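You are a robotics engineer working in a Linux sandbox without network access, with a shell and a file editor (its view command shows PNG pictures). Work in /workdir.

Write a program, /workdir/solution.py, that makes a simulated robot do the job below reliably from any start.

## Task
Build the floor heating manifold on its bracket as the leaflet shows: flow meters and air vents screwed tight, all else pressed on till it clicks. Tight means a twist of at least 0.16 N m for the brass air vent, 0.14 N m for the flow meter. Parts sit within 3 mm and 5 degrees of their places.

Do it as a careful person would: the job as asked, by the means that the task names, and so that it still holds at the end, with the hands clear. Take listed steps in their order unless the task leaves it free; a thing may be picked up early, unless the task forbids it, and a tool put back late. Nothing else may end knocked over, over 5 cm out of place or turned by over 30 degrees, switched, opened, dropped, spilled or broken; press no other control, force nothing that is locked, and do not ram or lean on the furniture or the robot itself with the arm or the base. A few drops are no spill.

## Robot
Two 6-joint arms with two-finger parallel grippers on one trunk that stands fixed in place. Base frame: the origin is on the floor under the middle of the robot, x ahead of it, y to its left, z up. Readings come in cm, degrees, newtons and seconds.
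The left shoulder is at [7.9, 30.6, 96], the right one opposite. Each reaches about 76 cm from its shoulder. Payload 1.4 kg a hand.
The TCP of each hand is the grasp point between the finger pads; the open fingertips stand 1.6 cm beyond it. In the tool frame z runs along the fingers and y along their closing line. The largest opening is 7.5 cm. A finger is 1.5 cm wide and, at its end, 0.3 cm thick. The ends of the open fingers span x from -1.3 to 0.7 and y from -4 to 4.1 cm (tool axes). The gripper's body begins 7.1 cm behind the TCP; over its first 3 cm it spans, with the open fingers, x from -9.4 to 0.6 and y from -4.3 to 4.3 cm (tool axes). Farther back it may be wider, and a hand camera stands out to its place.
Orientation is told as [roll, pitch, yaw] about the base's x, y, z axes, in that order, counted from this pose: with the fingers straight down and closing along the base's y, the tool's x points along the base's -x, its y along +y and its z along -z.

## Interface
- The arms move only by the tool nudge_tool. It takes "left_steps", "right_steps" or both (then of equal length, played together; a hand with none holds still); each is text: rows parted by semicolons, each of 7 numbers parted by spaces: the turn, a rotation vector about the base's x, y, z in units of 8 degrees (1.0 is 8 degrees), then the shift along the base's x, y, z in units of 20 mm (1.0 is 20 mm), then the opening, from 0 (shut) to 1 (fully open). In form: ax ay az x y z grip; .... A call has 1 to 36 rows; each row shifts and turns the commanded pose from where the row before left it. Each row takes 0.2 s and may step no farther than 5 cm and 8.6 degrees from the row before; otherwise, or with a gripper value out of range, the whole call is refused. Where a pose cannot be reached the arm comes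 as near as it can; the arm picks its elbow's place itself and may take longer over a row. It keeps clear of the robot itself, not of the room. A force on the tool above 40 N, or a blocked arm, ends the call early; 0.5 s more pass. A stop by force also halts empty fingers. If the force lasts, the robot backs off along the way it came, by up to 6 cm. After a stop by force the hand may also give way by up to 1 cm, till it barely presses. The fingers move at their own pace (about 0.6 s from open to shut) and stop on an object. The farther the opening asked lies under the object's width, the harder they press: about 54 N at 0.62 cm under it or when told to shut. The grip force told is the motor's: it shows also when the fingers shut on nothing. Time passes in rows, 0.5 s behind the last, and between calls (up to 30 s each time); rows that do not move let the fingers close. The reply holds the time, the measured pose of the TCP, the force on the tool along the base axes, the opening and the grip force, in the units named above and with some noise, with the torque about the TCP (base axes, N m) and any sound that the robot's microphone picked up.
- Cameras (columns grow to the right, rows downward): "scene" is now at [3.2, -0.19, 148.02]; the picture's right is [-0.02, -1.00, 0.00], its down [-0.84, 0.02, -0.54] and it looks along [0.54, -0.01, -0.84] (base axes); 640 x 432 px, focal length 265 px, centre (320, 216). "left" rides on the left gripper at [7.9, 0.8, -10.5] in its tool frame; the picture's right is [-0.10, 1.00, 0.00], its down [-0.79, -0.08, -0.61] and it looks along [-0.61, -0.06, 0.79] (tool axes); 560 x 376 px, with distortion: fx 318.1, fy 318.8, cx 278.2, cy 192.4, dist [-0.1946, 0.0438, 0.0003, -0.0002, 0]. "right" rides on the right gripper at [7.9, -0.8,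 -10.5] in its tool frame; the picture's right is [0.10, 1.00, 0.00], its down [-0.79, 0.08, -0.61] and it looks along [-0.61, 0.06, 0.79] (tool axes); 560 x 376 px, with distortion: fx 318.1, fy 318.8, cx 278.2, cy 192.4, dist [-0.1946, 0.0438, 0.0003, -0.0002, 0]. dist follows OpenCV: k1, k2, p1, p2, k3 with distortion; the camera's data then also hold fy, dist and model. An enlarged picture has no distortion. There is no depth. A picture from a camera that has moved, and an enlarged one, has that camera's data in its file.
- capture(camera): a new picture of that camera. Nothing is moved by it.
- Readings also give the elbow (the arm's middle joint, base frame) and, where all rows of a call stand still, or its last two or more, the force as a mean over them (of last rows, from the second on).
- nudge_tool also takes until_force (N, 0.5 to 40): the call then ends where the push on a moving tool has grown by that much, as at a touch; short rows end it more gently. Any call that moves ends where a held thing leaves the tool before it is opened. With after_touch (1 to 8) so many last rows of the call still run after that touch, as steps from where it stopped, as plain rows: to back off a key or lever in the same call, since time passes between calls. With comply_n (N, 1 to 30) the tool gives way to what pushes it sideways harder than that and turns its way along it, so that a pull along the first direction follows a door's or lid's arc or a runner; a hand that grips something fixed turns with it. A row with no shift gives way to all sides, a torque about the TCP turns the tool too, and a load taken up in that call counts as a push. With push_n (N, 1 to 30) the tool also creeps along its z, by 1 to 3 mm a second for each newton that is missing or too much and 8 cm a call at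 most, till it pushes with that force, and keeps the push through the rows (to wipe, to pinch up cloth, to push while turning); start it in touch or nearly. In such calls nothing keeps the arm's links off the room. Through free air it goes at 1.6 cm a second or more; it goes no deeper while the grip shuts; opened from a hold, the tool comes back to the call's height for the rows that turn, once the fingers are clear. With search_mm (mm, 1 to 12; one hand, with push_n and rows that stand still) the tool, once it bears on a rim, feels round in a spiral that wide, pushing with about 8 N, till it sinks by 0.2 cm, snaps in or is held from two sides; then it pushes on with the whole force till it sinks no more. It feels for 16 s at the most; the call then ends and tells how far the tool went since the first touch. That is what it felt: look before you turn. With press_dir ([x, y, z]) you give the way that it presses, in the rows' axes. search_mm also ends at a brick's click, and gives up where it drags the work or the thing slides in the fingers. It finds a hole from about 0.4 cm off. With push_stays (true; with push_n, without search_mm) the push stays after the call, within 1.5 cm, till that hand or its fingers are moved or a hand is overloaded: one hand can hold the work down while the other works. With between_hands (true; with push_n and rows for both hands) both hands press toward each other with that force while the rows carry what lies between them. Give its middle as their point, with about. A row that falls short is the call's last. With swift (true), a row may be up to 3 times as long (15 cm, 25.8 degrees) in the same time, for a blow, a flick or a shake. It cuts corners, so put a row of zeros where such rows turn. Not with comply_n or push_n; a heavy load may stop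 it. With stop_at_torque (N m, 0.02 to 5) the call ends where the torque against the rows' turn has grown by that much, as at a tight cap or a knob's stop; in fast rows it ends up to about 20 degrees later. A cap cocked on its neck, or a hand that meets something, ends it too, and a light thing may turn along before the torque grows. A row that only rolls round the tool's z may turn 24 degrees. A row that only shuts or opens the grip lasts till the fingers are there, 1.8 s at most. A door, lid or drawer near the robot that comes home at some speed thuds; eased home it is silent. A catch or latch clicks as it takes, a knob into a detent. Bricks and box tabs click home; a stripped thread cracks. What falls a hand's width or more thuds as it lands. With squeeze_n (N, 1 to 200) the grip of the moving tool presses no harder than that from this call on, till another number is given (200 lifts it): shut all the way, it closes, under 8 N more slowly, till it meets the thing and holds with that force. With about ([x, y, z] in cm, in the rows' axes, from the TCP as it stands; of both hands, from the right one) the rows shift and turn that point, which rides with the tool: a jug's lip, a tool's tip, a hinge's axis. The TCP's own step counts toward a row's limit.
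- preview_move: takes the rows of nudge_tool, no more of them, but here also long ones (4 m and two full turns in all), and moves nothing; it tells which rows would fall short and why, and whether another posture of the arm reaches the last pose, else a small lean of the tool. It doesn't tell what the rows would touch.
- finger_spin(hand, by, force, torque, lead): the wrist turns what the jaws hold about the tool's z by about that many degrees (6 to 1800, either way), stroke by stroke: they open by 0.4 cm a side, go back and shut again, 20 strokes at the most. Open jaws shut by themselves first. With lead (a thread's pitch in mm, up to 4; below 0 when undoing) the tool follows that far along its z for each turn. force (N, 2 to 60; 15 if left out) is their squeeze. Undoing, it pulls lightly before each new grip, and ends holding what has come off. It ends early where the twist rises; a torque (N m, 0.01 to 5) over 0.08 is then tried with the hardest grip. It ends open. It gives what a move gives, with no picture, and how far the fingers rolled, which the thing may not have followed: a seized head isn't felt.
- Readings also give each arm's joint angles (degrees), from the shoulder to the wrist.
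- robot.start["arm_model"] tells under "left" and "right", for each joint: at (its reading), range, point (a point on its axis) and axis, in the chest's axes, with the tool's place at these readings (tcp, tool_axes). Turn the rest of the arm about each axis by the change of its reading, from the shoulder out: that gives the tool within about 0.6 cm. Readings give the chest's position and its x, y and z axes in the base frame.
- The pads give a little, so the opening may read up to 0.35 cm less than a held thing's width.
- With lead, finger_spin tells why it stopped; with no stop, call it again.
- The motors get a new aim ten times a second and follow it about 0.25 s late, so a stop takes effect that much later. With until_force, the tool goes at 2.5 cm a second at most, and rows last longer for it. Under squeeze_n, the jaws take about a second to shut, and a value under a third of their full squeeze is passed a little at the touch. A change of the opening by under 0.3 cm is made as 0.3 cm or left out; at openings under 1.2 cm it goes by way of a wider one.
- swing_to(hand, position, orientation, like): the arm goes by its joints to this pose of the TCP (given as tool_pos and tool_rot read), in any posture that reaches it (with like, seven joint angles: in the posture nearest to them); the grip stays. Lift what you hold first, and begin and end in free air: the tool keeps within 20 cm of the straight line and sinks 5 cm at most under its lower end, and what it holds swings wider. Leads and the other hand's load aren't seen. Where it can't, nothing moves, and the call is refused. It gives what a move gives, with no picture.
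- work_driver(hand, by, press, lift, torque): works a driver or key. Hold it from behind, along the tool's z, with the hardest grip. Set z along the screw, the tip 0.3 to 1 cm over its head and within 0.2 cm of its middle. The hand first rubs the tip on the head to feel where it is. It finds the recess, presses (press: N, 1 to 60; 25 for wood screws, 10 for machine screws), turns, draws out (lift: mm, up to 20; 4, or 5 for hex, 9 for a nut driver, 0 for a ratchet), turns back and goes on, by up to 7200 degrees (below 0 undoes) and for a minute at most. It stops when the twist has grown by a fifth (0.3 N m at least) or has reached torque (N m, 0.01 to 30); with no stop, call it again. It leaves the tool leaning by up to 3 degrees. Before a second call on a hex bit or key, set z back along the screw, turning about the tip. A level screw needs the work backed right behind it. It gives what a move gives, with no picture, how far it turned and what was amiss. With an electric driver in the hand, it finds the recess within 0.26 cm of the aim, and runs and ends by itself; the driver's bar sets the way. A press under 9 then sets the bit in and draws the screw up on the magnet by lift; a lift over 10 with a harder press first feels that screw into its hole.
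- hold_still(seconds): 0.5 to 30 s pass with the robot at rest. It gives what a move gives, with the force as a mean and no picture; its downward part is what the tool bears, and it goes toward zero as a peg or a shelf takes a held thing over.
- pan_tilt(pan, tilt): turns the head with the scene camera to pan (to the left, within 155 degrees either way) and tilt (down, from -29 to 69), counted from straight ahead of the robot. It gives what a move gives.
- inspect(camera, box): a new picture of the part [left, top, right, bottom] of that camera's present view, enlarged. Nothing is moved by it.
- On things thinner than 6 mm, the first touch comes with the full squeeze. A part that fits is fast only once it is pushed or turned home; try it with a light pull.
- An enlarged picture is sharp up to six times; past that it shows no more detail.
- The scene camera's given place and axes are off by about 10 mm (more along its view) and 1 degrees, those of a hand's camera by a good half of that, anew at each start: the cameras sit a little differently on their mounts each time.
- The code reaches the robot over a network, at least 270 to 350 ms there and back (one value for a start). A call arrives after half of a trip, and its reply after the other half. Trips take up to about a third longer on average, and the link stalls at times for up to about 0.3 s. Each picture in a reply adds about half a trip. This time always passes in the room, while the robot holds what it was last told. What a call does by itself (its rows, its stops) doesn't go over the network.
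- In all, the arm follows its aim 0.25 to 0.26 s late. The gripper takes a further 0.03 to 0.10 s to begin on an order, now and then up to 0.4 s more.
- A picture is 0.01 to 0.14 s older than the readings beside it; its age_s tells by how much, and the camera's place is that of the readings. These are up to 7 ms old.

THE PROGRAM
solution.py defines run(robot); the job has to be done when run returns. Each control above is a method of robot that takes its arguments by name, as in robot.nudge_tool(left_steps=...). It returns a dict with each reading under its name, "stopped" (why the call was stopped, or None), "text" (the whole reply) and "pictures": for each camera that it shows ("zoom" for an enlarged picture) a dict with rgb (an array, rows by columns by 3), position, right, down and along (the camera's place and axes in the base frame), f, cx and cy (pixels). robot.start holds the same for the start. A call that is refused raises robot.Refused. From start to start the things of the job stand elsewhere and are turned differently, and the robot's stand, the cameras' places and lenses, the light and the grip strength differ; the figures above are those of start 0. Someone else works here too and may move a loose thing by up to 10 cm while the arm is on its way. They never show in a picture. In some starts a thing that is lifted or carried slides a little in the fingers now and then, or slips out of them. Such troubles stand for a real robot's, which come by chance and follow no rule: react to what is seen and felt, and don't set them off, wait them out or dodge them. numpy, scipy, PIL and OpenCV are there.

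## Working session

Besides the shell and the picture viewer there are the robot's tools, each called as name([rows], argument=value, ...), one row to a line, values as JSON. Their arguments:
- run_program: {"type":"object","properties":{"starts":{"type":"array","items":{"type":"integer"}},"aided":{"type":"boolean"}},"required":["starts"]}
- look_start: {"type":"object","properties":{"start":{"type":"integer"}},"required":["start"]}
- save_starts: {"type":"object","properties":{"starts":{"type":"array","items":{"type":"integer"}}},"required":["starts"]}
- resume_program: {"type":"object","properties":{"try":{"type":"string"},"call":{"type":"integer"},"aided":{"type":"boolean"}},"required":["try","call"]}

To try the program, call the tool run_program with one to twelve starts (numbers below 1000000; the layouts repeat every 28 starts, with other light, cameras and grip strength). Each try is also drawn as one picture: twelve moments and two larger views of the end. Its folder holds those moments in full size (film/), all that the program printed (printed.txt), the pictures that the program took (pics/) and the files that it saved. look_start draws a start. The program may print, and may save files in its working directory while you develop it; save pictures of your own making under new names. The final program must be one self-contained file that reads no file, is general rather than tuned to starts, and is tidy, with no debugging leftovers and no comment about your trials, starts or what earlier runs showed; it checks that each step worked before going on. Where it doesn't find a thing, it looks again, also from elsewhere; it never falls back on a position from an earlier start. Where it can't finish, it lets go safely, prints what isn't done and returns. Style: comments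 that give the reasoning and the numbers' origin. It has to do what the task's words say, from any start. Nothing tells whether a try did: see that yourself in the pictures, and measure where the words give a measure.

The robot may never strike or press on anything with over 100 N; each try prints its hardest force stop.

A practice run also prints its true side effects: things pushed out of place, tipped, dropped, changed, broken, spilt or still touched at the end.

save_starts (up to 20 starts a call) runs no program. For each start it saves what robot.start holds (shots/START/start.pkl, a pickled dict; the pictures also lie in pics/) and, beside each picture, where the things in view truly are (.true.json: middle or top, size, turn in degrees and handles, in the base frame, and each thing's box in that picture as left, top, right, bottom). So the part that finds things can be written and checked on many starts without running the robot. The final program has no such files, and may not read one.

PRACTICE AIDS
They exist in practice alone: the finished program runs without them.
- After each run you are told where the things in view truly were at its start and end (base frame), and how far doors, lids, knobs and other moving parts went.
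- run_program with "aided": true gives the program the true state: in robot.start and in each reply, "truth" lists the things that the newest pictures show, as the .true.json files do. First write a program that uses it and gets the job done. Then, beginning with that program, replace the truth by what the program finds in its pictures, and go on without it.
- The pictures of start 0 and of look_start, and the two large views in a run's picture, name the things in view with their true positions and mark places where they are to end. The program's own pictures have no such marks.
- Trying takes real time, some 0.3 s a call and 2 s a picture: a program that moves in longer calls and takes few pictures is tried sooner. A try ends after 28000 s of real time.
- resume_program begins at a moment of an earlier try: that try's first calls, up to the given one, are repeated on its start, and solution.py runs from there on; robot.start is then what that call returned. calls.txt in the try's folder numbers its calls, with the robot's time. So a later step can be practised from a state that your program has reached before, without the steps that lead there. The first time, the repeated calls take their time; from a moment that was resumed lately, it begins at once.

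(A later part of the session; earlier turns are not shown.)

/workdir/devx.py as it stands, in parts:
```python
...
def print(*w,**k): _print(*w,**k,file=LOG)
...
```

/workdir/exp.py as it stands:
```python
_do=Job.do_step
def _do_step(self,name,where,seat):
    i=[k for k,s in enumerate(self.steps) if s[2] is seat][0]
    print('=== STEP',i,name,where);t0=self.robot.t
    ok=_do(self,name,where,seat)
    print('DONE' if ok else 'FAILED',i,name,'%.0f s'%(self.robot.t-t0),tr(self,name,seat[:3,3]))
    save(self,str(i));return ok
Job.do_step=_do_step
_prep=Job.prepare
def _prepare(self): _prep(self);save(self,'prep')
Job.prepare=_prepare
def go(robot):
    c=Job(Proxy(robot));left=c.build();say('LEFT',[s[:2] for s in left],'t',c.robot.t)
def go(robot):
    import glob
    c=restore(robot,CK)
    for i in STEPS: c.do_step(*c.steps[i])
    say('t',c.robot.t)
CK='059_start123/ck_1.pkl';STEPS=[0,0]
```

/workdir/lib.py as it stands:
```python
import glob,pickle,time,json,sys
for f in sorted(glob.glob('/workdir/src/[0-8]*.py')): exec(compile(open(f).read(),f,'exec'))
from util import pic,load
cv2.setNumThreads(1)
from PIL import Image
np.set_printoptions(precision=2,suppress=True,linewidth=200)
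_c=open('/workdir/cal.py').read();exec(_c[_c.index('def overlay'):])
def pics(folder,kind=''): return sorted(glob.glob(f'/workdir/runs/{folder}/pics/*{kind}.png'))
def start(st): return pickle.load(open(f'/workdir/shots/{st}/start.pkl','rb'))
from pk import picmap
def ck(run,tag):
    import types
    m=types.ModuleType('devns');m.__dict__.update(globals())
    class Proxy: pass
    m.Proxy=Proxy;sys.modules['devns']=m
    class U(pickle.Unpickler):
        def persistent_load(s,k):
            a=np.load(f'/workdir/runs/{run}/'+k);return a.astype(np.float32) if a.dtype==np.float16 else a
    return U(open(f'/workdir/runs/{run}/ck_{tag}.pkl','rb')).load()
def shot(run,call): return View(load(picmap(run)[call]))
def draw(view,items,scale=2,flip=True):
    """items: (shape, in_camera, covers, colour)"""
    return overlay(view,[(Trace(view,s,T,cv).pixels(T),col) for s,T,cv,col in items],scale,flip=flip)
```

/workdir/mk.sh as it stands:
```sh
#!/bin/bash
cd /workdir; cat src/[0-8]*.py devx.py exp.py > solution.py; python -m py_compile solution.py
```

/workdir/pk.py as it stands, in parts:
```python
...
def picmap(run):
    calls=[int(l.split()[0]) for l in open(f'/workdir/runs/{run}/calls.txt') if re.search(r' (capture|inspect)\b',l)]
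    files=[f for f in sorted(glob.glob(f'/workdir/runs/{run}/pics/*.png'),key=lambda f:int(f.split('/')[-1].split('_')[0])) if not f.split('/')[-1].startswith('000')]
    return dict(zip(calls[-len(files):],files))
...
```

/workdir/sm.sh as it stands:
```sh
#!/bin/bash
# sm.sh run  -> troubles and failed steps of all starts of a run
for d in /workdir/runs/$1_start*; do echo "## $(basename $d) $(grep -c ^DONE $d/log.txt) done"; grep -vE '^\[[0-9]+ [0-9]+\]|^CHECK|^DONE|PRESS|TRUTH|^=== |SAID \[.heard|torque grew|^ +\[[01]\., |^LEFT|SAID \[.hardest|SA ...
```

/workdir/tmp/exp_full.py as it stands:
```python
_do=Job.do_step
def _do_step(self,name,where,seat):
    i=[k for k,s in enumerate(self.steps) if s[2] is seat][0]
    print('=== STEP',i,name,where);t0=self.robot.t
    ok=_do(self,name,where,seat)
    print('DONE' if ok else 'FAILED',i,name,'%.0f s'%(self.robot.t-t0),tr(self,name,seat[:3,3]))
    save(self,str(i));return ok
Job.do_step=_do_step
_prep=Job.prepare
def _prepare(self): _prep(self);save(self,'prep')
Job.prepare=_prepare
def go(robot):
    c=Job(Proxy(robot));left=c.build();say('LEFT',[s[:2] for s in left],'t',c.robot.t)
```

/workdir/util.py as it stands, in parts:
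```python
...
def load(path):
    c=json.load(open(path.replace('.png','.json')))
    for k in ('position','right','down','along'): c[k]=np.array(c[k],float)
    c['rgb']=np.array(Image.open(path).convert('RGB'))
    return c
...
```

View /workdir/runs/061_start23/film.png

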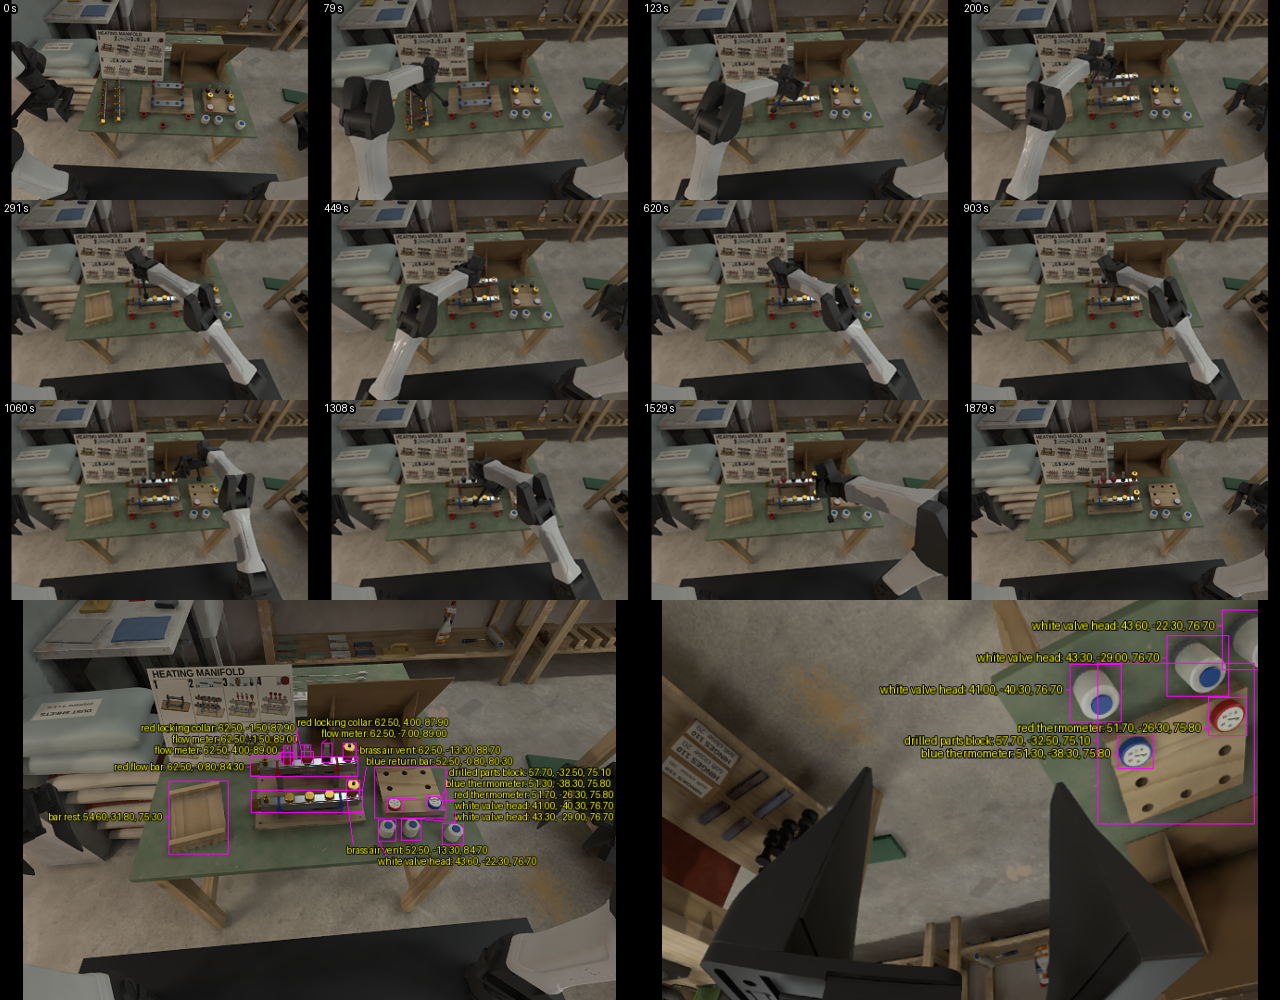

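```bash
cd /workdir; ls runs/061_start23; ls runs/061_start23/film; grep -n "left the tool\|limit at" runs/061_start23/calls.txt | cut -c1-300; head -3 runs/061_start23/calls.txt | cut -c1-300; cat pk.py
```

```text
calls.txt
film
film.png
pics
printed.txt
solution.py
00_0s.png
01_79s.png
02_123s.png
03_200s.png
04_291s.png
05_449s.png
06_620s.png
07_903s.png
08_1060s.png
09_1308s.png
10_1529s.png
11_1879s.png
1 1.4 s pan_tilt
2 1.8 s capture
3 2.3 s inspect
"""pk.py run_folder cols scale call... : montage of the pictures taken by these calls (hand pictures turned upright)"""
import sys,glob,re,numpy as np,cv2
from PIL import Image
def picmap(run):
    calls=[int(l.split()[0]) for l in open(f'/workdir/runs/{run}/calls.txt') if re.search(r' (capture|inspect)\b',l)]
    files=[f for f in sorted(glob.glob(f'/workdir/runs/{run}/pics/*.png'),key=lambda f:int(f.split('/')[-1].split('_')[0])) if not f.split('/')[-1].startswith('000')]
    return dict(zip(calls[-len(files):],files))
if __name__=='__main__':
    run,cols,scale=sys.argv[1],int(sys.argv[2]),float(sys.argv[3]);m=picmap(run);ims=[]
    for a in sys.argv[4:]:
        r=run
        if ':' in a: r,a=a.split(':');m=picmap(r)
        f=m[int(a)];im=np.array(Image.open(f).convert('RGB'))
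        if 'left' in f or 'right' in f: im=im[::-1,::-1]
        im=cv2.resize(np.clip(im*1.25,0,255).astype(np.uint8),None,fx=scale,fy=scale,interpolation=cv2.INTER_AREA if scale<1 else cv2.INTER_CUBIC)
        cv2.putText(im,a,(4,16),0,.55,(255,255,0),2);ims.append(im)
    h=max(i.shape[0] for i in ims);w=max(i.shape[1] for i in ims)
    M=np.zeros((h*((len(ims)+cols-1)//cols),w*cols,3),np.uint8)
    for k,i in enumerate(ims): M[k//cols*h:k//cols*h+i.shape[0],k%cols*w:k%cols*w+i.shape[1]]=i
    Image.fromarray(M).save('/workdir/tmp/m.png')
```

```bash
cd /workdir; awk '$2>1380 && $2<1680' runs/061_start23/calls.txt | awk '{printf "%s:%s:%s ", $1,int($2),substr($4,1,3)}'; echo; ls runs/061_start23/pics | tail -50 | tr '\n' ' '
```

```text
607:1380:nud 608:1382:nud 609:1383:nud 610:1384:nud 611:1385:swi 612:1386:nud 613:1388:nud 614:1390:nud 615:1392:nud 616:1393:nud 617:1395:nud 618:1396:nud 619:1398:nud 620:1400:nud 621:1400:cap 622:1406:nud 623:1411:nud 624:1411:cap 625:1414:nud 626:1415:cap 627:1417:nud 628:1418:nud 629:1420:nud 630:1420:ins 631:1423:nud 632:1424:nud 633:1425:swi 634:1426:nud 635:1429:nud 636:1433:nud 637:1433:ins 638:1434:ins 639:1434:ins 640:1442:nud 641:1442:cap 642:1445:nud 643:1445:cap 644:1447:nud 645:1448:ins 646:1450:nud 647:1452:nud 648:1461:nud 649:1463:nud 650:1463:cap 651:1465:nud 652:1467:nud 653:1468:nud 654:1470:nud 655:1470:cap 656:1473:nud 657:1473:cap 658:1476:nud 659:1477:nud 660:1478:cap 661:1481:nud 662:1483:nud 663:1484:nud 664:1486:nud 665:1488:nud 666:1490:nud 667:1492:nud 668:1494:nud 669:1496:nud 670:1497:nud 671:1498:nud 672:1501:nud 673:1501:cap 674:1509:nud 675:1514:nud 676:1514:cap 677:1517:nud 678:1518:cap 679:1520:nud 680:1520:ins 681:1523:nud 682:1525:nud 683:1529:nud 684:1530:nud 685:1531:nud 686:1532:swi 687:1533:nud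 688:1535:nud 689:1539:nud 690:1540:ins 691:1541:ins 692:1541:ins 693:1542:ins 694:1543:ins 695:1554:nud 696:1554:cap 697:1557:nud 698:1557:cap 699:1560:nud 700:1560:ins 701:1563:nud 702:1563:ins 703:1566:nud 704:1568:nud 705:1576:nud 706:1578:nud 707:1578:cap 708:1581:nud 709:1581:cap 710:1584:nud 711:1585:nud 712:1586:cap 713:1590:nud 714:1591:nud 715:1593:nud 716:1594:nud 717:1596:nud 718:1598:nud 719:1600:nud 720:1602:nud 721:1604:nud 722:1605:nud 723:1607:nud 724:1609:nud 725:1609:cap 726:1616:nud 727:1616:ins 728:1617:ins 729:1618:ins 730:1618:ins 731:1623:nud 732:1624:cap 733:1630:nud 734:1635:nud 735:1636:cap 736:1641:nud 737:1641:cap 738:1646:nud 739:1646:ins 740:1647:ins 741:1647:ins 742:1648:ins 743:1653:nud 744:1654:cap 745:1659:nud 746:1660:cap 747:1665:nud 748:1670:nud 749:1670:cap 750:1676:nud 751:1676:cap 
849_right.json 849_right.png 851_right.json 851_right.png 853_zoom.json 853_zoom.png 854_zoom.json 854_zoom.png 855_zoom.json 855_zoom.png 856_zoom.json 856_zoom.png 859_left.json 859_left.png 862_right.json 862_right.png 864_right.json 864_right.png 866_zoom.json 866_zoom.png 867_zoom.json 867_zoom.png 868_zoom.json 868_zoom.png 869_zoom.json 869_zoom.png 871_left.json 871_left.png 873_left.json 873_left.png 876_right.json 876_right.png 878_right.json 878_right.png 880_zoom.json 880_zoom.png 881_zoom.json 881_zoom.png 882_zoom.json 882_zoom.png 883_zoom.json 883_zoom.png 885_left.json 885_left.png 887_left.json 887_left.png 890_right.json 890_right.png 892_right.json 892_right.png 
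```

```bash
cd /workdir; python pk.py 061_start23 2 1.0 680 692 729 732 735 737
```

```text
(no output)
```

View /workdir/tmp/m.png

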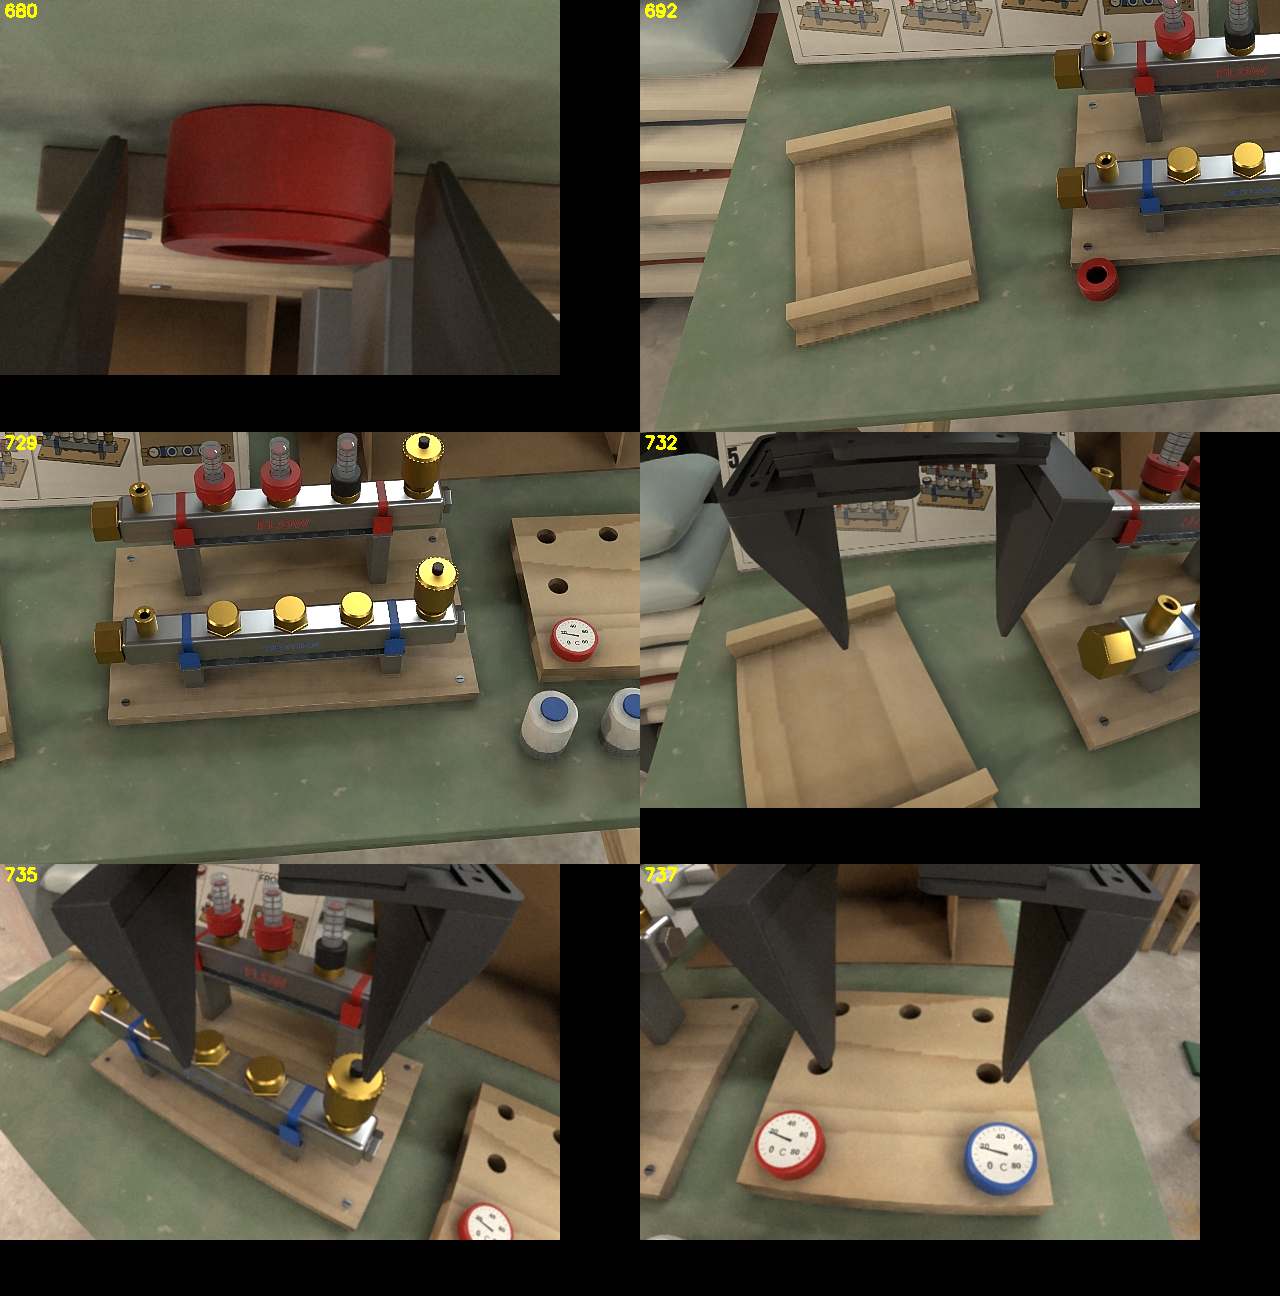

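```bash
cd /workdir; cat > t89.py <<'E'
import sys,json
from pk import picmap
import numpy as np
run=sys.argv[1];m=picmap(run);a,b=float(sys.argv[2]),float(sys.argv[3])
for l in open(f'runs/{run}/calls.txt'):
    w=l.split()
    if a<float(w[1])<b and int(w[0]) in m:
        j=json.load(open(m[int(w[0])][:-3]+'json'));print(w[0],w[1],m[int(w[0])].split('_')[-1][:-4],np.round(j['position']).astype(int),end=' | ')
E
python t89.py 061_start26 1400 1900
```

```text
635 1409.6 right [34 -1 94] | 637 1418.8 right [28 11 81] | 639 1422.6 right [32 11 79] | 641 1425.5 zoom [32 11 78] | 646 1441.4 right [ 49 -10  97] | 648 1444.2 right [ 50 -10  95] | 650 1446.7 right [ 50 -10  95] | 653 1451.3 right [ 50 -10  94] | 655 1459.8 right [ 50 -10  94] | 668 1483.0 right [ 46 -11  96] | 670 1489.5 right [36  7 83] | 672 1492.9 right [39  9 79] | 678 1507.8 zoom [  3  -1 148] | 679 1508.4 zoom [  3  -1 148] | 680 1508.9 zoom [  3  -1 148] | 682 1520.4 right [36 11 83] | 684 1523.8 right [38 12 79] | 689 1531.5 zoom [38 12 78] | 694 1539.4 zoom [38 12 78] | 699 1547.5 zoom [38 12 78] | 714 1587.1 right [38 11 79] | 719 1594.3 right [38 11 79] | 724 1601.1 right [38 11 79] | 729 1607.9 right [38 11 79] | 734 1616.0 right [36 10 83] | 739 1628.9 zoom [  3  -1 148] | 740 1629.7 zoom [  3  -1 148] | 741 1630.3 zoom [  3  -1 148] | 742 1630.8 zoom [  3  -1 148] | 744 1639.8 left [37 20 93] | 747 1657.8 right [35 11 82] | 749 1661.7 right [39 12 79] | 754 1669.8 zoom [39 12 78] | 759 1678.7 zoom [38 12 78] | 764 1686.6 zoom [38 12 78] | 779 1726.0 right [38 12 79] | 784 1734.2 right [35 11 83] | 786 1743.5 zoom [  3  -1 148] | 787 1744.4 zoom [  3  -1 148] | 788 1745.0 zoom [  3  -1 148] | 789 1745.6 zoom [  3  -1 148] | 791 1755.4 left [37 20 94] | 794 1773.6 right [36 12 82] | 796 1777.6 right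 [39 12 79] | 801 1785.5 zoom [39 12 78] | 806 1793.5 zoom [39 12 78] | 811 1802.7 zoom [39 12 78] | 826 1841.2 right [39 12 79] | 831 1848.3 right [39 11 79] | 836 1855.2 right [39 11 79] | 840 1860.5 right [39 11 79] | 845 1868.7 right [36 10 83] | 850 1882.0 zoom [  3  -1 148] | 851 1882.9 zoom [  3  -1 148] | 852 1883.5 zoom [  3  -1 148] | 853 1884.1 zoom [  3  -1 148] | 855 1893.3 left [37 20 94] | 
```

```bash
cd /workdir; python pk.py 061_start26 3 0.75 672 679 684 689 699 714 729 741 744; python t89.py 061_start26 1893 2000
```

```text
855 1893.3 left [37 20 94] | 858 1910.9 right [36 12 82] | 860 1915.0 right [39 12 79] | 863 1919.8 zoom [39 12 78] | 868 1933.9 right [ 49 -12  97] | 870 1936.5 right [ 49 -12  97] | 872 1939.4 right [ 49 -12  95] | 875 1944.0 right [ 49 -12  94] | 887 1965.2 right [ 46 -12  95] | 890 1993.3 left [36 -6 83] | 892 1996.8 left [38 -9 81] | 894 1999.5 zoom [ 38 -10  80] | 
```

View /workdir/tmp/m.png

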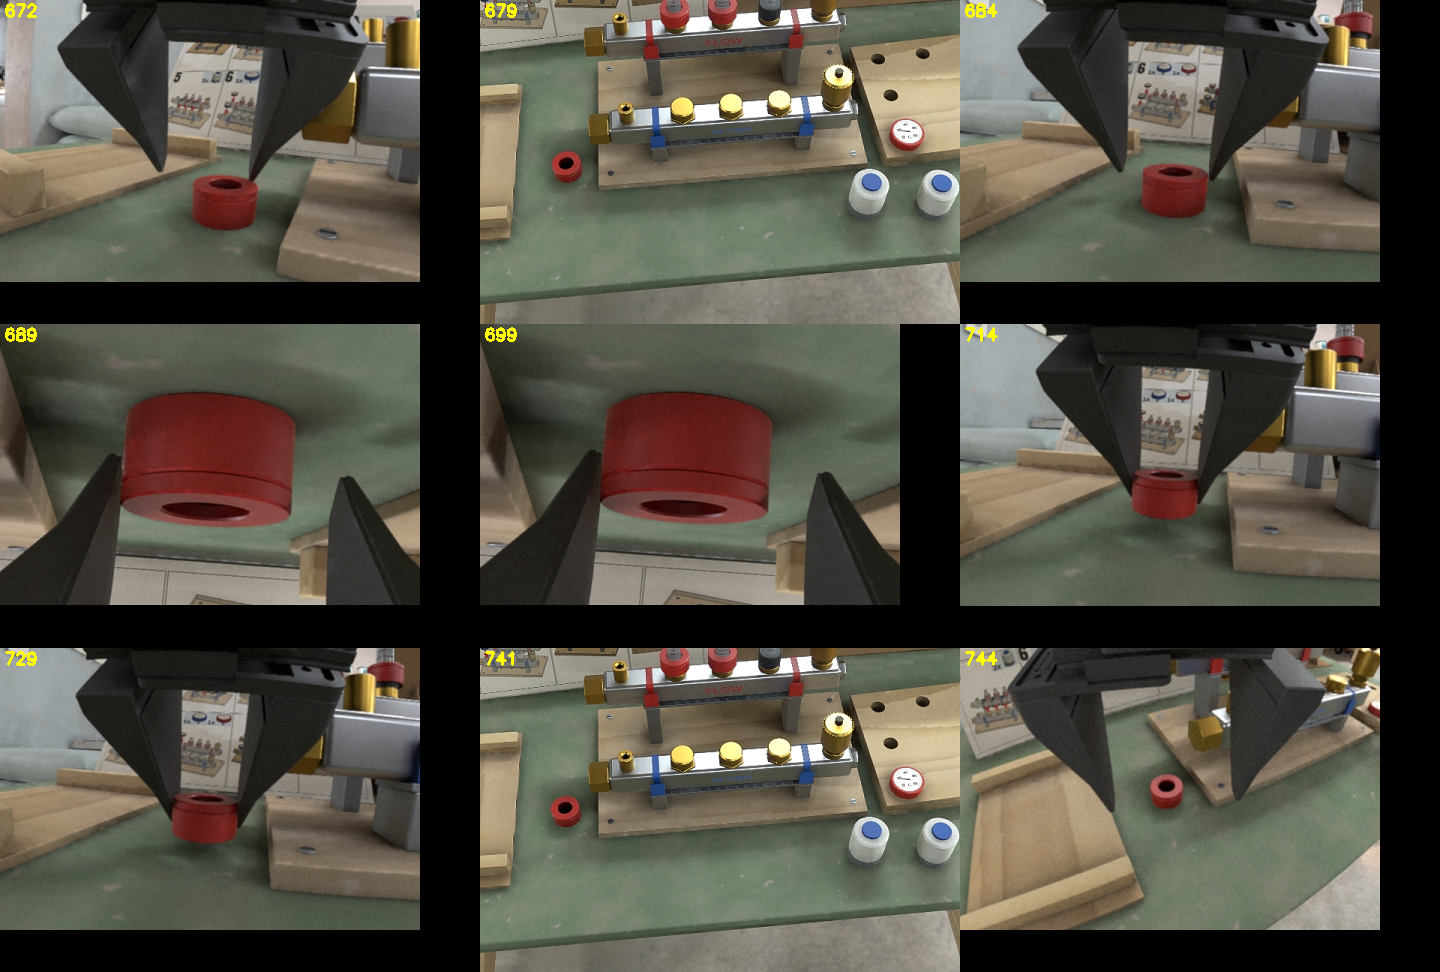

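```bash
cd /workdir; ls runs/061_start26/film; awk '$1>=699 && $1<=714' runs/061_start26/calls.txt | tr '\n' ';'; cp tmp/exp_full.py exp.py; ./mk.sh
```

```text
00_0s.png
01_90s.png
02_156s.png
03_219s.png
04_348s.png
05_540s.png
06_824s.png
07_1074s.png
08_1323s.png
09_1550s.png
10_1915s.png
11_2309s.png
699 1547.5 s inspect;700 1549.7 s nudge_tool;701 1551.4 s nudge_tool;702 1558.9 s nudge_tool;703 1561.4 s nudge_tool;704 1563.8 s nudge_tool;705 1566.1 s nudge_tool;706 1568.4 s nudge_tool;707 1569.4 s nudge_tool;708 1571.1 s nudge_tool;709 1579.4 s nudge_tool;710 1581.8 s nudge_tool;711 1583.7 s nudge_tool;712 1585.3 s nudge_tool;713 1586.8 s nudge_tool;714 1587.1 s capture;
```

run_program(starts=[26,23,21], aided=true)

```text
start 26: the program ran to its end; ended at 2221 s after 989 calls; force stops 1, the hardest at 49 N; side effects: none; picture: runs/062_start26/film.png
truly, at the start (base frame, cm): red flow bar middle [52.9, 31.0, 78.3], turned -1.0 degrees; blue return bar middle [52.8, 23.0, 78.3], turned -1.0 degrees; flow meter middle [63.0, -26.8, 78.6], turned -87.0 degrees; flow meter middle [63.3, -32.8, 78.6], turned -87.0 degrees; flow meter middle [63.6, -38.8, 78.6], turned -87.0 degrees; red locking collar middle [51.5, 13.1, 74.9], turned -75.0 degrees; red locking collar middle [45.8, 0.4, 74.9], turned -89.0 degrees; red locking collar middle [42.5, -8.7, 74.9], turned -66.0 degrees; brass air vent middle [57.0, -27.1, 78.3], turned -87.0 degrees; brass air vent middle [57.6, -39.1, 78.3], turned -87.0 degrees; white valve head middle [43.1, -21.2, 76.7], turned -57.0 degrees; white valve head middle [42.2, -28.9, 76.7], turned -95.0 degrees; white valve head middle [43.3, -41.4, 76.7], turned -70.0 degrees; red thermometer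 middle [50.5, -27.4, 75.8], turned -87.0 degrees; blue thermometer middle [51.2, -39.4, 75.8], turned -87.0 degrees; drilled parts block middle [57.1, -33.1, 75.1], turned -87.0 degrees
truly, at the end (base frame, cm): red flow bar middle [62.5, -5.8, 84.3], turned -90.0 degrees; blue return bar middle [52.5, -5.8, 80.3], turned -90.0 degrees; flow meter middle [62.5, -1.0, 89.0], turned -54.0 degrees; flow meter middle [62.5, -6.5, 89.0], turned -43.0 degrees; flow meter middle [62.5, -12.0, 89.0], turned -70.0 degrees; red locking collar middle [62.5, -12.0, 87.9], turned -103.0 degrees; red locking collar middle [62.5, -6.5, 87.9], turned -75.0 degrees; red locking collar middle [62.5, -1.0, 87.9], turned -49.0 degrees; brass air vent middle [62.6, -18.3, 88.7], turned -79.0 degrees; brass air vent middle [52.4, -18.3, 84.7], turned -108.0 degrees; white valve head middle [52.6, -1.0, 84.8], turned -19.0 degrees; white valve head middle [52.5, -6.5, 84.8], turned -95.0 degrees; white valve head middle [52.4, -12.0, 84.9], turned -70.0 degrees; red thermometer middle [62.4, 5.3, 87.5], turned -87.0 degrees; blue thermometer middle [52.6, 5.3, 83.5], turned -87.0 degrees; bar rest middle [53.6, 27.0, 75.3], turned -90.0 degrees
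LEFT [] t 2221.3

start 23: the program ran to its end; ended at 1909 s after 841 calls; force stops 0; side effects: heat collar on the floor; picture: runs/062_start23/film.png
truly, at the start (base frame, cm): red flow bar middle [53.1, 35.5, 78.3], turned 12.0 degrees; blue return bar middle [54.7, 27.7, 78.3], turned 12.0 degrees; flow meter middle [64.2, -26.8, 78.6], turned -92.0 degrees; flow meter middle [64.0, -32.8, 78.6], turned -92.0 degrees; flow meter middle [63.8, -38.8, 78.6], turned -92.0 degrees; red locking collar middle [46.3, 11.9, 74.9], turned -117.0 degrees; red locking collar middle [40.1, 0.6, 74.9], turned -102.0 degrees; red locking collar middle [46.0, -13.6, 74.9], turned -110.0 degrees; brass air vent middle [58.2, -26.6, 78.3], turned -92.0 degrees; brass air vent middle [57.8, -38.6, 78.3], turned -92.0 degrees; white valve head middle [43.6, -22.3, 76.7], turned -120.0 degrees; white valve head middle [43.3, -29.0, 76.7], turned -86.0 degrees; white valve head middle [41.0, -40.3, 76.7], turned -102.0 degrees; red thermometer middle [51.7, -26.3, 75.8], turned -92.0 degrees; blue thermometer middle [51.3, -38.3, 75.8], turned -92.0 degrees; bar rest middle [54.6, 31.8, 75.3], turned -78.0 degrees
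truly, at the end (base frame, cm): red flow bar middle [62.5, -0.8, 84.3], turned -90.0 degrees; blue return bar middle [52.5, -0.8, 80.3], turned -90.0 degrees; flow meter middle [62.5, -1.5, 89.0], turned -57.0 degrees; flow meter middle [62.5, 4.0, 89.0], turned -31.0 degrees; flow meter middle [62.5, -7.0, 89.0], turned -66.0 degrees; red locking collar middle [62.5, 4.0, 87.9], turned -141.0 degrees; red locking collar middle [62.5, -1.5, 87.9], turned -96.0 degrees; brass air vent middle [62.5, -13.3, 88.7], turned -77.0 degrees; brass air vent middle [52.5, -13.3, 84.7], turned -122.0 degrees; white valve head middle [43.6, -22.3, 76.7], turned -120.0 degrees; white valve head middle [43.3, -29.0, 76.7], turned -86.0 degrees; white valve head middle [41.0, -40.3, 76.7], turned -102.0 degrees; red thermometer middle [51.7, -26.3, 75.8], turned -92.0 degrees; blue thermometer middle [51.3, -38.3, 75.8], turned -92.0 degrees; bar rest middle [54.6, 31.8, 75.3], turned -78.0 degrees; drilled parts block middle [57.8, -32.5, 75.1], turned -92.0 degrees
LEFT [('collar', 'right meter'), ('valve head', 'left boss'), ('valve head', 'middle boss'), ('valve head', 'right boss'), ('red thermometer', 'red bar'), ('blue thermometer', 'blue bar')] t 1908.7

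start 21: the program ran to its end; ended at 1987 s after 889 calls; force stops 0; side effects: none; picture: runs/062_start21/film.png
truly, at the start (base frame, cm): red flow bar middle [56.9, 34.4, 78.3], turned -22.0 degrees; blue return bar middle [53.8, 27.0, 78.3], turned -22.0 degrees; flow meter middle [64.7, -24.7, 78.6], turned -96.0 degrees; flow meter middle [64.0, -30.6, 78.6], turned -96.0 degrees; flow meter middle [63.4, -36.6, 78.6], turned -96.0 degrees; red locking collar middle [43.5, 10.1, 74.9], turned -59.0 degrees; red locking collar middle [45.7, -1.1, 74.9], turned -83.0 degrees; red locking collar middle [42.4, -12.4, 74.9], turned -105.0 degrees; brass air vent middle [58.7, -24.0, 78.3], turned -96.0 degrees; brass air vent middle [57.4, -36.0, 78.3], turned -96.0 degrees; white valve head middle [41.2, -21.3, 76.7], turned -97.0 degrees; white valve head middle [42.2, -29.0, 76.7], turned -84.0 degrees; white valve head middle [43.6, -35.3, 76.7], turned -73.0 degrees; red thermometer middle [52.2, -23.3, 75.8], turned -96.0 degrees; blue thermometer middle [51.0, -35.3, 75.8], turned -96.0 degrees
truly, at the end (base frame, cm): red flow bar middle [62.5, -0.8, 84.3], turned -90.0 degrees; blue return bar middle [52.5, -0.8, 80.3], turned -90.0 degrees; flow meter middle [62.5, -7.0, 89.0], turned -59.0 degrees; flow meter middle [62.5, -1.5, 89.0], turned -88.0 degrees; flow meter middle [62.5, 4.0, 89.0], turned -86.0 degrees; red locking collar middle [62.5, 4.0, 87.9], turned -98.0 degrees; red locking collar middle [62.5, -7.0, 87.9], turned -78.0 degrees; red locking collar middle [62.5, -1.5, 87.9], turned -82.0 degrees; brass air vent middle [52.5, -13.3, 84.7], turned -136.0 degrees; brass air vent middle [62.5, -13.3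, 88.7], turned -81.0 degrees; white valve head middle [52.4, -7.0, 84.9], turned -100.0 degrees; white valve head middle [52.5, -1.5, 84.8], turned -84.0 degrees; white valve head middle [52.4, 4.0, 84.9], turned -74.0 degrees; red thermometer middle [62.5, 10.3, 87.5], turned -82.0 degrees; blue thermometer middle [52.5, 10.3, 83.5], turned -50.0 degrees; bar rest middle [56.1, 30.4, 75.3], turned -112.0 degrees
LEFT [] t 1986.5
```

```bash
cd /workdir; cat sec.sh; bash sm.sh 062 200 | head -30; bash sec.sh 062_start26 9 70 170 | grep -v "  hand\|  held"
```

```text
#!/bin/bash
# sec.sh run_folder step [n] [w] -> printed lines of one step
awk -v k="$2" '/^=== STEP/{p=($3==k)} p' /workdir/runs/$1/log.txt | grep -vE " found |^ +\[0\., [01]\., [01]\., 0\.\],$" | sed -E 's/Grip\(height=([0-9.]+).*/G\1/; s/  +/ /g; s/\[ /[/g' | cut -c1-${4:-140} | head -${3:-80}
## 062_start21 15 done
## 062_start23 9 done
collar, middle meter: right arm stays 1.1 cm off its aim
collar, middle meter: right arm stopped in row 18 (right hand): the held thing left the tool
      3 collar, right meter: no collar is in sight
FAILED 9 collar 70 s [62.5, -1.5] t0 z87.0
      3 collar, right meter: no collar is in sight
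FAILED 9 collar 91 s [62.5, -1.5] t0 z87.0
      3 collar, right meter: no collar is in sight
FAILED 9 collar 107 s [62.5, -1.5] t0 z87.0
## 062_start26 15 done
collar, right meter: right arm stays 1.8 cm off its aim
collar, right meter: right arm stays 2.4 cm off its aim
collar, right meter: right arm stays 0.9 cm off its aim
FAILED 9 collar 169 s [62.5, -6.5] t0 z87.0
   [735] SAID ['stopped in row 6 (right hand): the force on the tool passed its limit at 49 N (the readings are from after the stop)']
collar, right meter: right arm stopped in row 6 (right hand): the force on the tool passed its limit at 49 N (the readings are from after the stop)
collar, right meter: right arm stays 2.0 cm off its aim
=== STEP 9 collar right meter
[654 1440] plan 0.65 right collar [53.21 13.5 ] 0.0 (0.3, 0.3, 3.3) 45 22.5 0.0 -22.5
[656 1447] thing collar 0.78 137 [0.3 0.02 -0. 0.01 -0. 0. ]
[658 1450] thing collar 0.82 178 [0.03 -0.14 -0. 0.01 -0.01 0. ]
collar, right meter: right arm stays 1.8 cm off its aim
[666 1466] plan 0.51 right collar [52.72 13.75] 0.0 (0.3, 0.3, 3.3) 45 7.5 0.0 -22.5
[668 1478] thing collar 0.8 143 [0.23 0.04 0. 0.01 -0.02 0. ]
[670 1482] thing collar 0.82 185 [0. -0.11 0. 0.01 -0.01 0. ]
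[675 1489] thing collar 0.73 491 [-0.08 -0.08 -0. 0.02 0.01 0. ]
[680 1496] thing collar 0.72 489 [-0.02 -0.03 0. 0.01 0.02 0. ]
[685 1503] thing collar 0.75 489 [-0.02 -0.05 0. 0.01 0.02 0. ]
[686 1506] width 3.25
collar, right meter: right arm stays 2.4 cm off its aim
[698 1538] held 0.41 0.85 SLID [-0.34 0.01 -0.13 -0.74 -0.06 0.8 ]
[698 1538] hand 0.53 399 [0.01 -0.03 -0.06 0.11 0.3 0.24] 
[698 1538] off [0.21 0.02 0.29 1.49 0.32 -0.01]
[700 1540] held 0.8 0.8 [-0.01 0. 0.02 -0.07 0.03 0.06]
[700 1540] hand 0.68 407 [-0.03 -0.14 -0.03 -0.19 -0.02 0.1 ] 
[700 1540] off [-0.01 0.02 -0.04 0.15 -0.14 0.13]
[705 1548] hand 0.67 649 [0.01 -0.18 -0.21 -0.26 -0.23 0.27] 
[705 1548] thing collar 0.83 135 [0.41 0.21 0. 0.74 -0.28 -0.02]
[707 1557] occupant collar 0.05 [-0.05 0.04 3.43 0.38 -3.37 0. ]
[710 1557] candidate collar 0.85 [52.07 13.28 76.45] 1.5
[712 1568] hand 0.7 547 [0.05 -0.06 0.07 -0.41 -0.06 0.04] 
[712 1568] examined collar 0.58 0.63 [53.29 13.47 74.72] 2.8 [(np.float64(0.58), 3), (np.float64(0.54), 5), (np.float64(0.24), 38), (np.float64(0.24), 179), (np.float64(0
[712 1568] plan 0.38 right collar [53.34 13.45] 2.8 (0.3, 0.3, 3.3) 45 7.5 0.0 -22.5
[715 1585] hand 0.67 686 [0.01 0.08 0.02 -0.35 -0.27 0.39] 
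[715 1585] thing collar 0.82 136 [0.04 0.04 -0.18 1.34 2.43 0. ]
[717 1588] hand 0.68 326 [-0.12 0.21 0.05 0.04 -0.17 0.15] 
[717 1588] thing collar 0.82 185 [-0.06 0.04 0.08 0.5 0.28 -0. ]
collar, right meter: right arm stays 0.9 cm off its aim
FAILED 9 collar 169 s [62.5, -6.5] t0 z87.0
CHECKPOINT 9 725
=== STEP 9 collar right meter
[726 1609] occupant collar 0.05 [-0.04 0.02 3.42 -0.11 -3.92 0. ]
[729 1609] candidate collar 0.86 [52.03 13.35 76.46] 1.88
[731 1619] hand 0.7 533 [0.01 0.01 -0.01 -0.05 -0.01 0.05] 
[731 1619] examined collar 0.58 0.63 [53.32 13.51 74.61] 2.95 [(np.float64(0.58), 3), (np.float64(0.57), 5), (np.float64(0.58), 4), (np.float64(0.5), 1), (np.float64(0.23
[731 1619] plan 0.19 right collar [53.37 13.5 ] 2.95 (0.3, 0.3, 3.3) 45 22.5 0.0 -22.5
[734 1636] hand 0.73 609 [0. -0.05 -0.06 -0.08 -0.18 0.47] 
[734 1636] thing collar 0.87 132 [0.09 0.31 -0.16 0.79 2.43 0.01]
 [735] SAID ['stopped in row 6 (right hand): the force on the tool passed its limit at 49 N (the readings are from after the stop); the commanded pose is now the measured
[735 0] state ('right_tool_pos', [48.42, 11.46, 77.45]) ('right_force', [1.9, 2.6, -0.1]) ('right_finger_force', 0.1) ('right_joint angles', [49.0, 62.2, 0.0, 63.5, 18.5,
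collar, right meter: right arm stopped in row 6 (right hand): the force on the tool passed its limit at 49 N (the readings are from after the stop); the commanded pose is
[741 1652] occupant collar 0.05 [-0.02 -0. 3.45 -0.72 -6.19 0. ]
[744 1652] candidate collar 0.86 [52.03 13.35 76.46] 2.08
[746 1662] hand 0.7 541 [-0.02 -0.04 -0.01 -0.06 0.04 -0.11] 
[746 1662] examined collar 0.59 0.63 [53.32 13.57 74.66] 2.96 [(np.float64(0.59), 3), (np.float64(0.54), 6), (np.float64(0.26), 167), (np.float64(0.3), 21), (np.float64(0
[746 1662] plan 0.2 right collar [53.36 13.56] 2.96 (0.3, 0.3, 3.3) 45 22.5 0.0 -22.5
[749 1680] hand 0.71 599 [-0.08 -0.01 -0.06 -0.07 -0.08 0.23] 
[749 1680] thing collar 0.87 134 [0.05 0.25 -0.15 1.09 2.57 0.03]
[751 1683] hand 0.7 246 [-0.01 0.17 0.05 0.19 -0.23 0.08] 
[751 1683] thing collar 0.83 186 [-0.1 0.04 -0. -0.36 -0.48 -0. ]
[757 1693] hand 0.23 26 [-0. 0.13 0.03 -0.01 0.01 -0.05] 
[757 1693] thing collar 0.75 467 [-0.19 0.02 0.14 -0.06 0.8 0. ]
[762 1701] hand 0.24 37 [0. -0.01 -0. 0. -0. 0.01] 
[762 1701] thing collar 0.74 464 [-0.01 -0.14 -0.17 -0.15 0.23 0. ]
[768 1711] hand 0.14 46 [0. 0.01 0. -0. 0. -0. ] 
[768 1711] thing collar 0.76 489 [0.08 -0. 0.12 -0.18 -0.4 0. ]
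[769 1715] width 3.25
collar, right meter: right arm stays 2.0 cm off its aim
[783 1750] held 0.75 0.8 [-0.06 0.04 0. -0.66 0.03 0.7 ]
[783 1750] hand 0.72 304 [-0.11 -0.11 -0.06 0.01 -0.18 0.02] 
[783 1750] off [0.01 0.19 0.08 0.75 -0.04 -0.11]
[785 1752] held 0.76 0.81 [-0.05 0.02 -0. -0.69 0. 0.69]
[785 1752] hand 0.72 308 [-0.08 -0. -0.02 0.05 -0.07 0.02] 
[785 1752] off [0.05 0.14 0.06 0.57 0.02 -0.16]
[790 1760] hand 0.68 600 [0.07 -0.26 -0.18 -0.25 0.23 0.15] 
[790 1760] thing collar 0.83 133 [-0.15 0.46 -0.05 1.58 -0.14 -0.07]
[792 1769] occupant collar 0.05 [-0.03 0.11 3.39 0.21 -5.73 -0. ]
```

```bash
cd /workdir; cat sd.py; python sd.py 062_start26 657 663 | cut -c1-230; python sd.py 062_start26 686 693 | cut -c1-230; grep -n "SAID" runs/062_start26/log.txt | grep -v "snap\|click" | cut -c1-200 | head
```

```text
"""sd.py run first last : the moves of these calls"""
from lib import *
S=pickle.load(open(f'runs/{sys.argv[1]}/sends.pkl','rb'));c=ck(sys.argv[1],sorted(f[f.rfind('ck_')+3:-4] for f in glob.glob(f'runs/{sys.argv[1]}/ck_*'))[0])
np.set_printoptions(precision=1)
for s in S:
    if int(sys.argv[2])<=s['call']<=int(sys.argv[3]):
        ch=c.arms[s['side']].chain;e=gap(ch.forward(s['q']),ch.forward(s['goal']))
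        print(s['call'],s['side'][0],[x for x in s['caller'] if x not in('follow','move','_send2')][-1],len(s['aims']),s['rest'],'goal',s['goal'],'q-goal',s['q']-s['goal'],'bias',s['bias'],'err',e,'F',s['force'])
657 r take 5 3 goal [ 47.1  65.8  59.6  11.3 107.8  21.4] q-goal [ 0.3 -0.5  0.1 -0.9 -1.2  0.3] bias [ 0.   0.  -0.2  0.1  0.1  0. ] err [-0.2  0.8  0.6  1.7 -0.1  0.9] F [-7.3 -1.2  6.1]
659 r settle 4 2 goal [ 47.   66.9  60.2   9.6 107.8  21.3] q-goal [ 0.6 -0.3 -0.2 -2.5 -0.2  0.2] bias [-0.1  0.2 -0.3  0.5  0.6 -0.1] err [ 0.3  1.3  1.1  2.5 -1.9  0.5] F [-8.3  3.3  9.6]
660 r hand 0 1 goal [ 47.6  66.6  60.    7.1 107.6  21.5] q-goal [ 0.  0. -0.  0.  0. -0.] bias [-0.4  0.4 -0.2  1.7  0.7 -0.2] err [ 0.  0. -0.  0. -0.  0.] F [-8.6  3.1  9.4]
661 r release 2 0 goal [ 47.6  65.6  59.9   8.1 107.6  21.5] q-goal [-0.   0.4 -0.4  0.6 -0.7  0. ] bias [-0.4  0.4 -0.2  1.7  0.7 -0.2] err [-0.2  0.  -0.3 -0.1  0.8  0.5] F [ 1.   5.6 -0.7]
662 r release 4 3 goal [ 49.3  52.7  76.4   5.1 108.8  22.8] q-goal [-0.4  0.4 -0.1  1.7  0.7 -0.3] bias [-0.4  0.4 -0.2  1.7  0.7 -0.2] err [ 0.  -1.  -0.8 -2.1  0.9 -0.7] F [ 2.1  2.2 -0.8]
663 r travel 30 0 goal [-46.8  -4.3 103.2  71.   89.7  -3.5] q-goal [-0.2  0.1 -0.   0.8  0.5 -0.1] bias [-0.2  0.2 -0.1  0.9  0.4 -0.1] err [-0.4  0.1 -0.   0.3  1.  -0.2] F [ 0.8 -1.   0.7]
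686 r hand 0 1 goal [ 49.8  70.8  50.5  20.7 118.9  36. ] q-goal [-0.  -0.1  0.3  1.5  1.   0.5] bias [-0.2  0.3  0.1  4.5  1.5  0.8] err [-0.2 -0.7 -0.3 -1.4  0.5 -1. ] F [2.  5.4 2. ]
687 r lift 4 0 goal [ 49.7  68.1  50.1  25.4 119.9  36.5] q-goal [-0.  -0.   0.9  1.8 -0.7  1.1] bias [-0.2  0.3  0.1  4.5  1.5  0.8] err [-0.8 -0.6 -0.9 -0.9  2.2 -0.4] F [-0.1  4.9 -2.8]
688 r travel 29 3 goal [ 20.7  43.8  58.3  33.4 104.5  18. ] q-goal [-0.2  0.2  0.1  5.8  1.6  0.6] bias [-0.2  0.3  0.1  4.5  1.5  0.8] err [-1.8 -1.3 -1.5 -2.8  5.2 -1.7] F [1.8 1.1 1.5]
689 r settle 6 2 goal [ 20.7  43.8  59.9  31.8 104.5  18. ] q-goal [-0.1 -0.4  0.2  5.4  1.4 -0. ] bias [-0.1  0.2  0.   1.9  0.8  0.5] err [-1.7 -1.2 -0.8 -2.8  4.5 -1. ] F [-4.  -1.1  6.4]
690 r settle 5 2 goal [ 20.7  43.8  59.9  31.8 104.5  18. ] q-goal [-0.1 -0.1 -0.1  5.5  1.3 -0.5] bias [-0.   0.4 -0.  -0.5  0.2  0.5] err [-1.7 -1.2 -1.  -3.1  4.6 -0.6] F [-11.1  -3.9  10.7]
691 r hand 0 1 goal [ 20.6  43.7  59.8  37.3 105.8  17.5] q-goal [0. 0. 0. 0. 0. 0.] bias [ 0.   0.4  0.  -3.  -0.4  0.8] err [0. 0. 0. 0. 0. 0.] F [-10.   -3.3  12.3]
692 r lift 4 0 goal [ 20.6  44.1  53.5  43.2 105.8  17.5] q-goal [-0.1  0.6 -0.1 -3.2 -0.8 -0.1] bias [ 0.   0.4  0.  -3.  -0.4  0.8] err [ 1.1  0.5  0.1  1.4 -2.3  0.5] F [-3.3 -2.1 -1. ]
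693 r travel 30 3 goal [ 49.5  67.4  51.2  23.2 118.7  35.8] q-goal [-0.1  0.7  0.5 -3.3 -0.6  0.4] bias [ 0.   0.4  0.  -3.  -0.4  0.8] err [ 0.5  0.6 -0.4  2.2 -1.  -0. ] F [-1.2 -1.2  0.4]
103:   [126] SAID ['stopped in row 3 (right hand): the torque grew by the amount asked; the commanded pose is now the measured one']
128:   [187] SAID ['stopped in row 5 (right hand): the torque grew by the amount asked; the commanded pose is now the measured one']
131:   [193] SAID ['stopped in row 3 (right hand): the torque grew by the amount asked; the commanded pose is now the measured one']
182:   [289] SAID ['stopped in row 10 (right hand): the torque grew by the amount asked; the commanded pose is now the measured one']
185:   [295] SAID ['stopped in row 3 (right hand): the torque grew by the amount asked; the commanded pose is now the measured one']
234:   [386] SAID ['stopped in row 15 (right hand): the torque grew by the amount asked; the commanded pose is now the measured one']
237:   [392] SAID ['stopped in row 3 (right hand): the torque grew by the amount asked; the commanded pose is now the measured one']
284:   [486] SAID ['stopped in row 16 (right hand): the torque grew by the amount asked; the commanded pose is now the measured one']
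287:   [492] SAID ['stopped in row 3 (right hand): the torque grew by the amount asked; the commanded pose is now the measured one']
334:   [578] SAID ['stopped in row 9 (right hand): the torque grew by the amount asked; the commanded pose is now the measured one']
```

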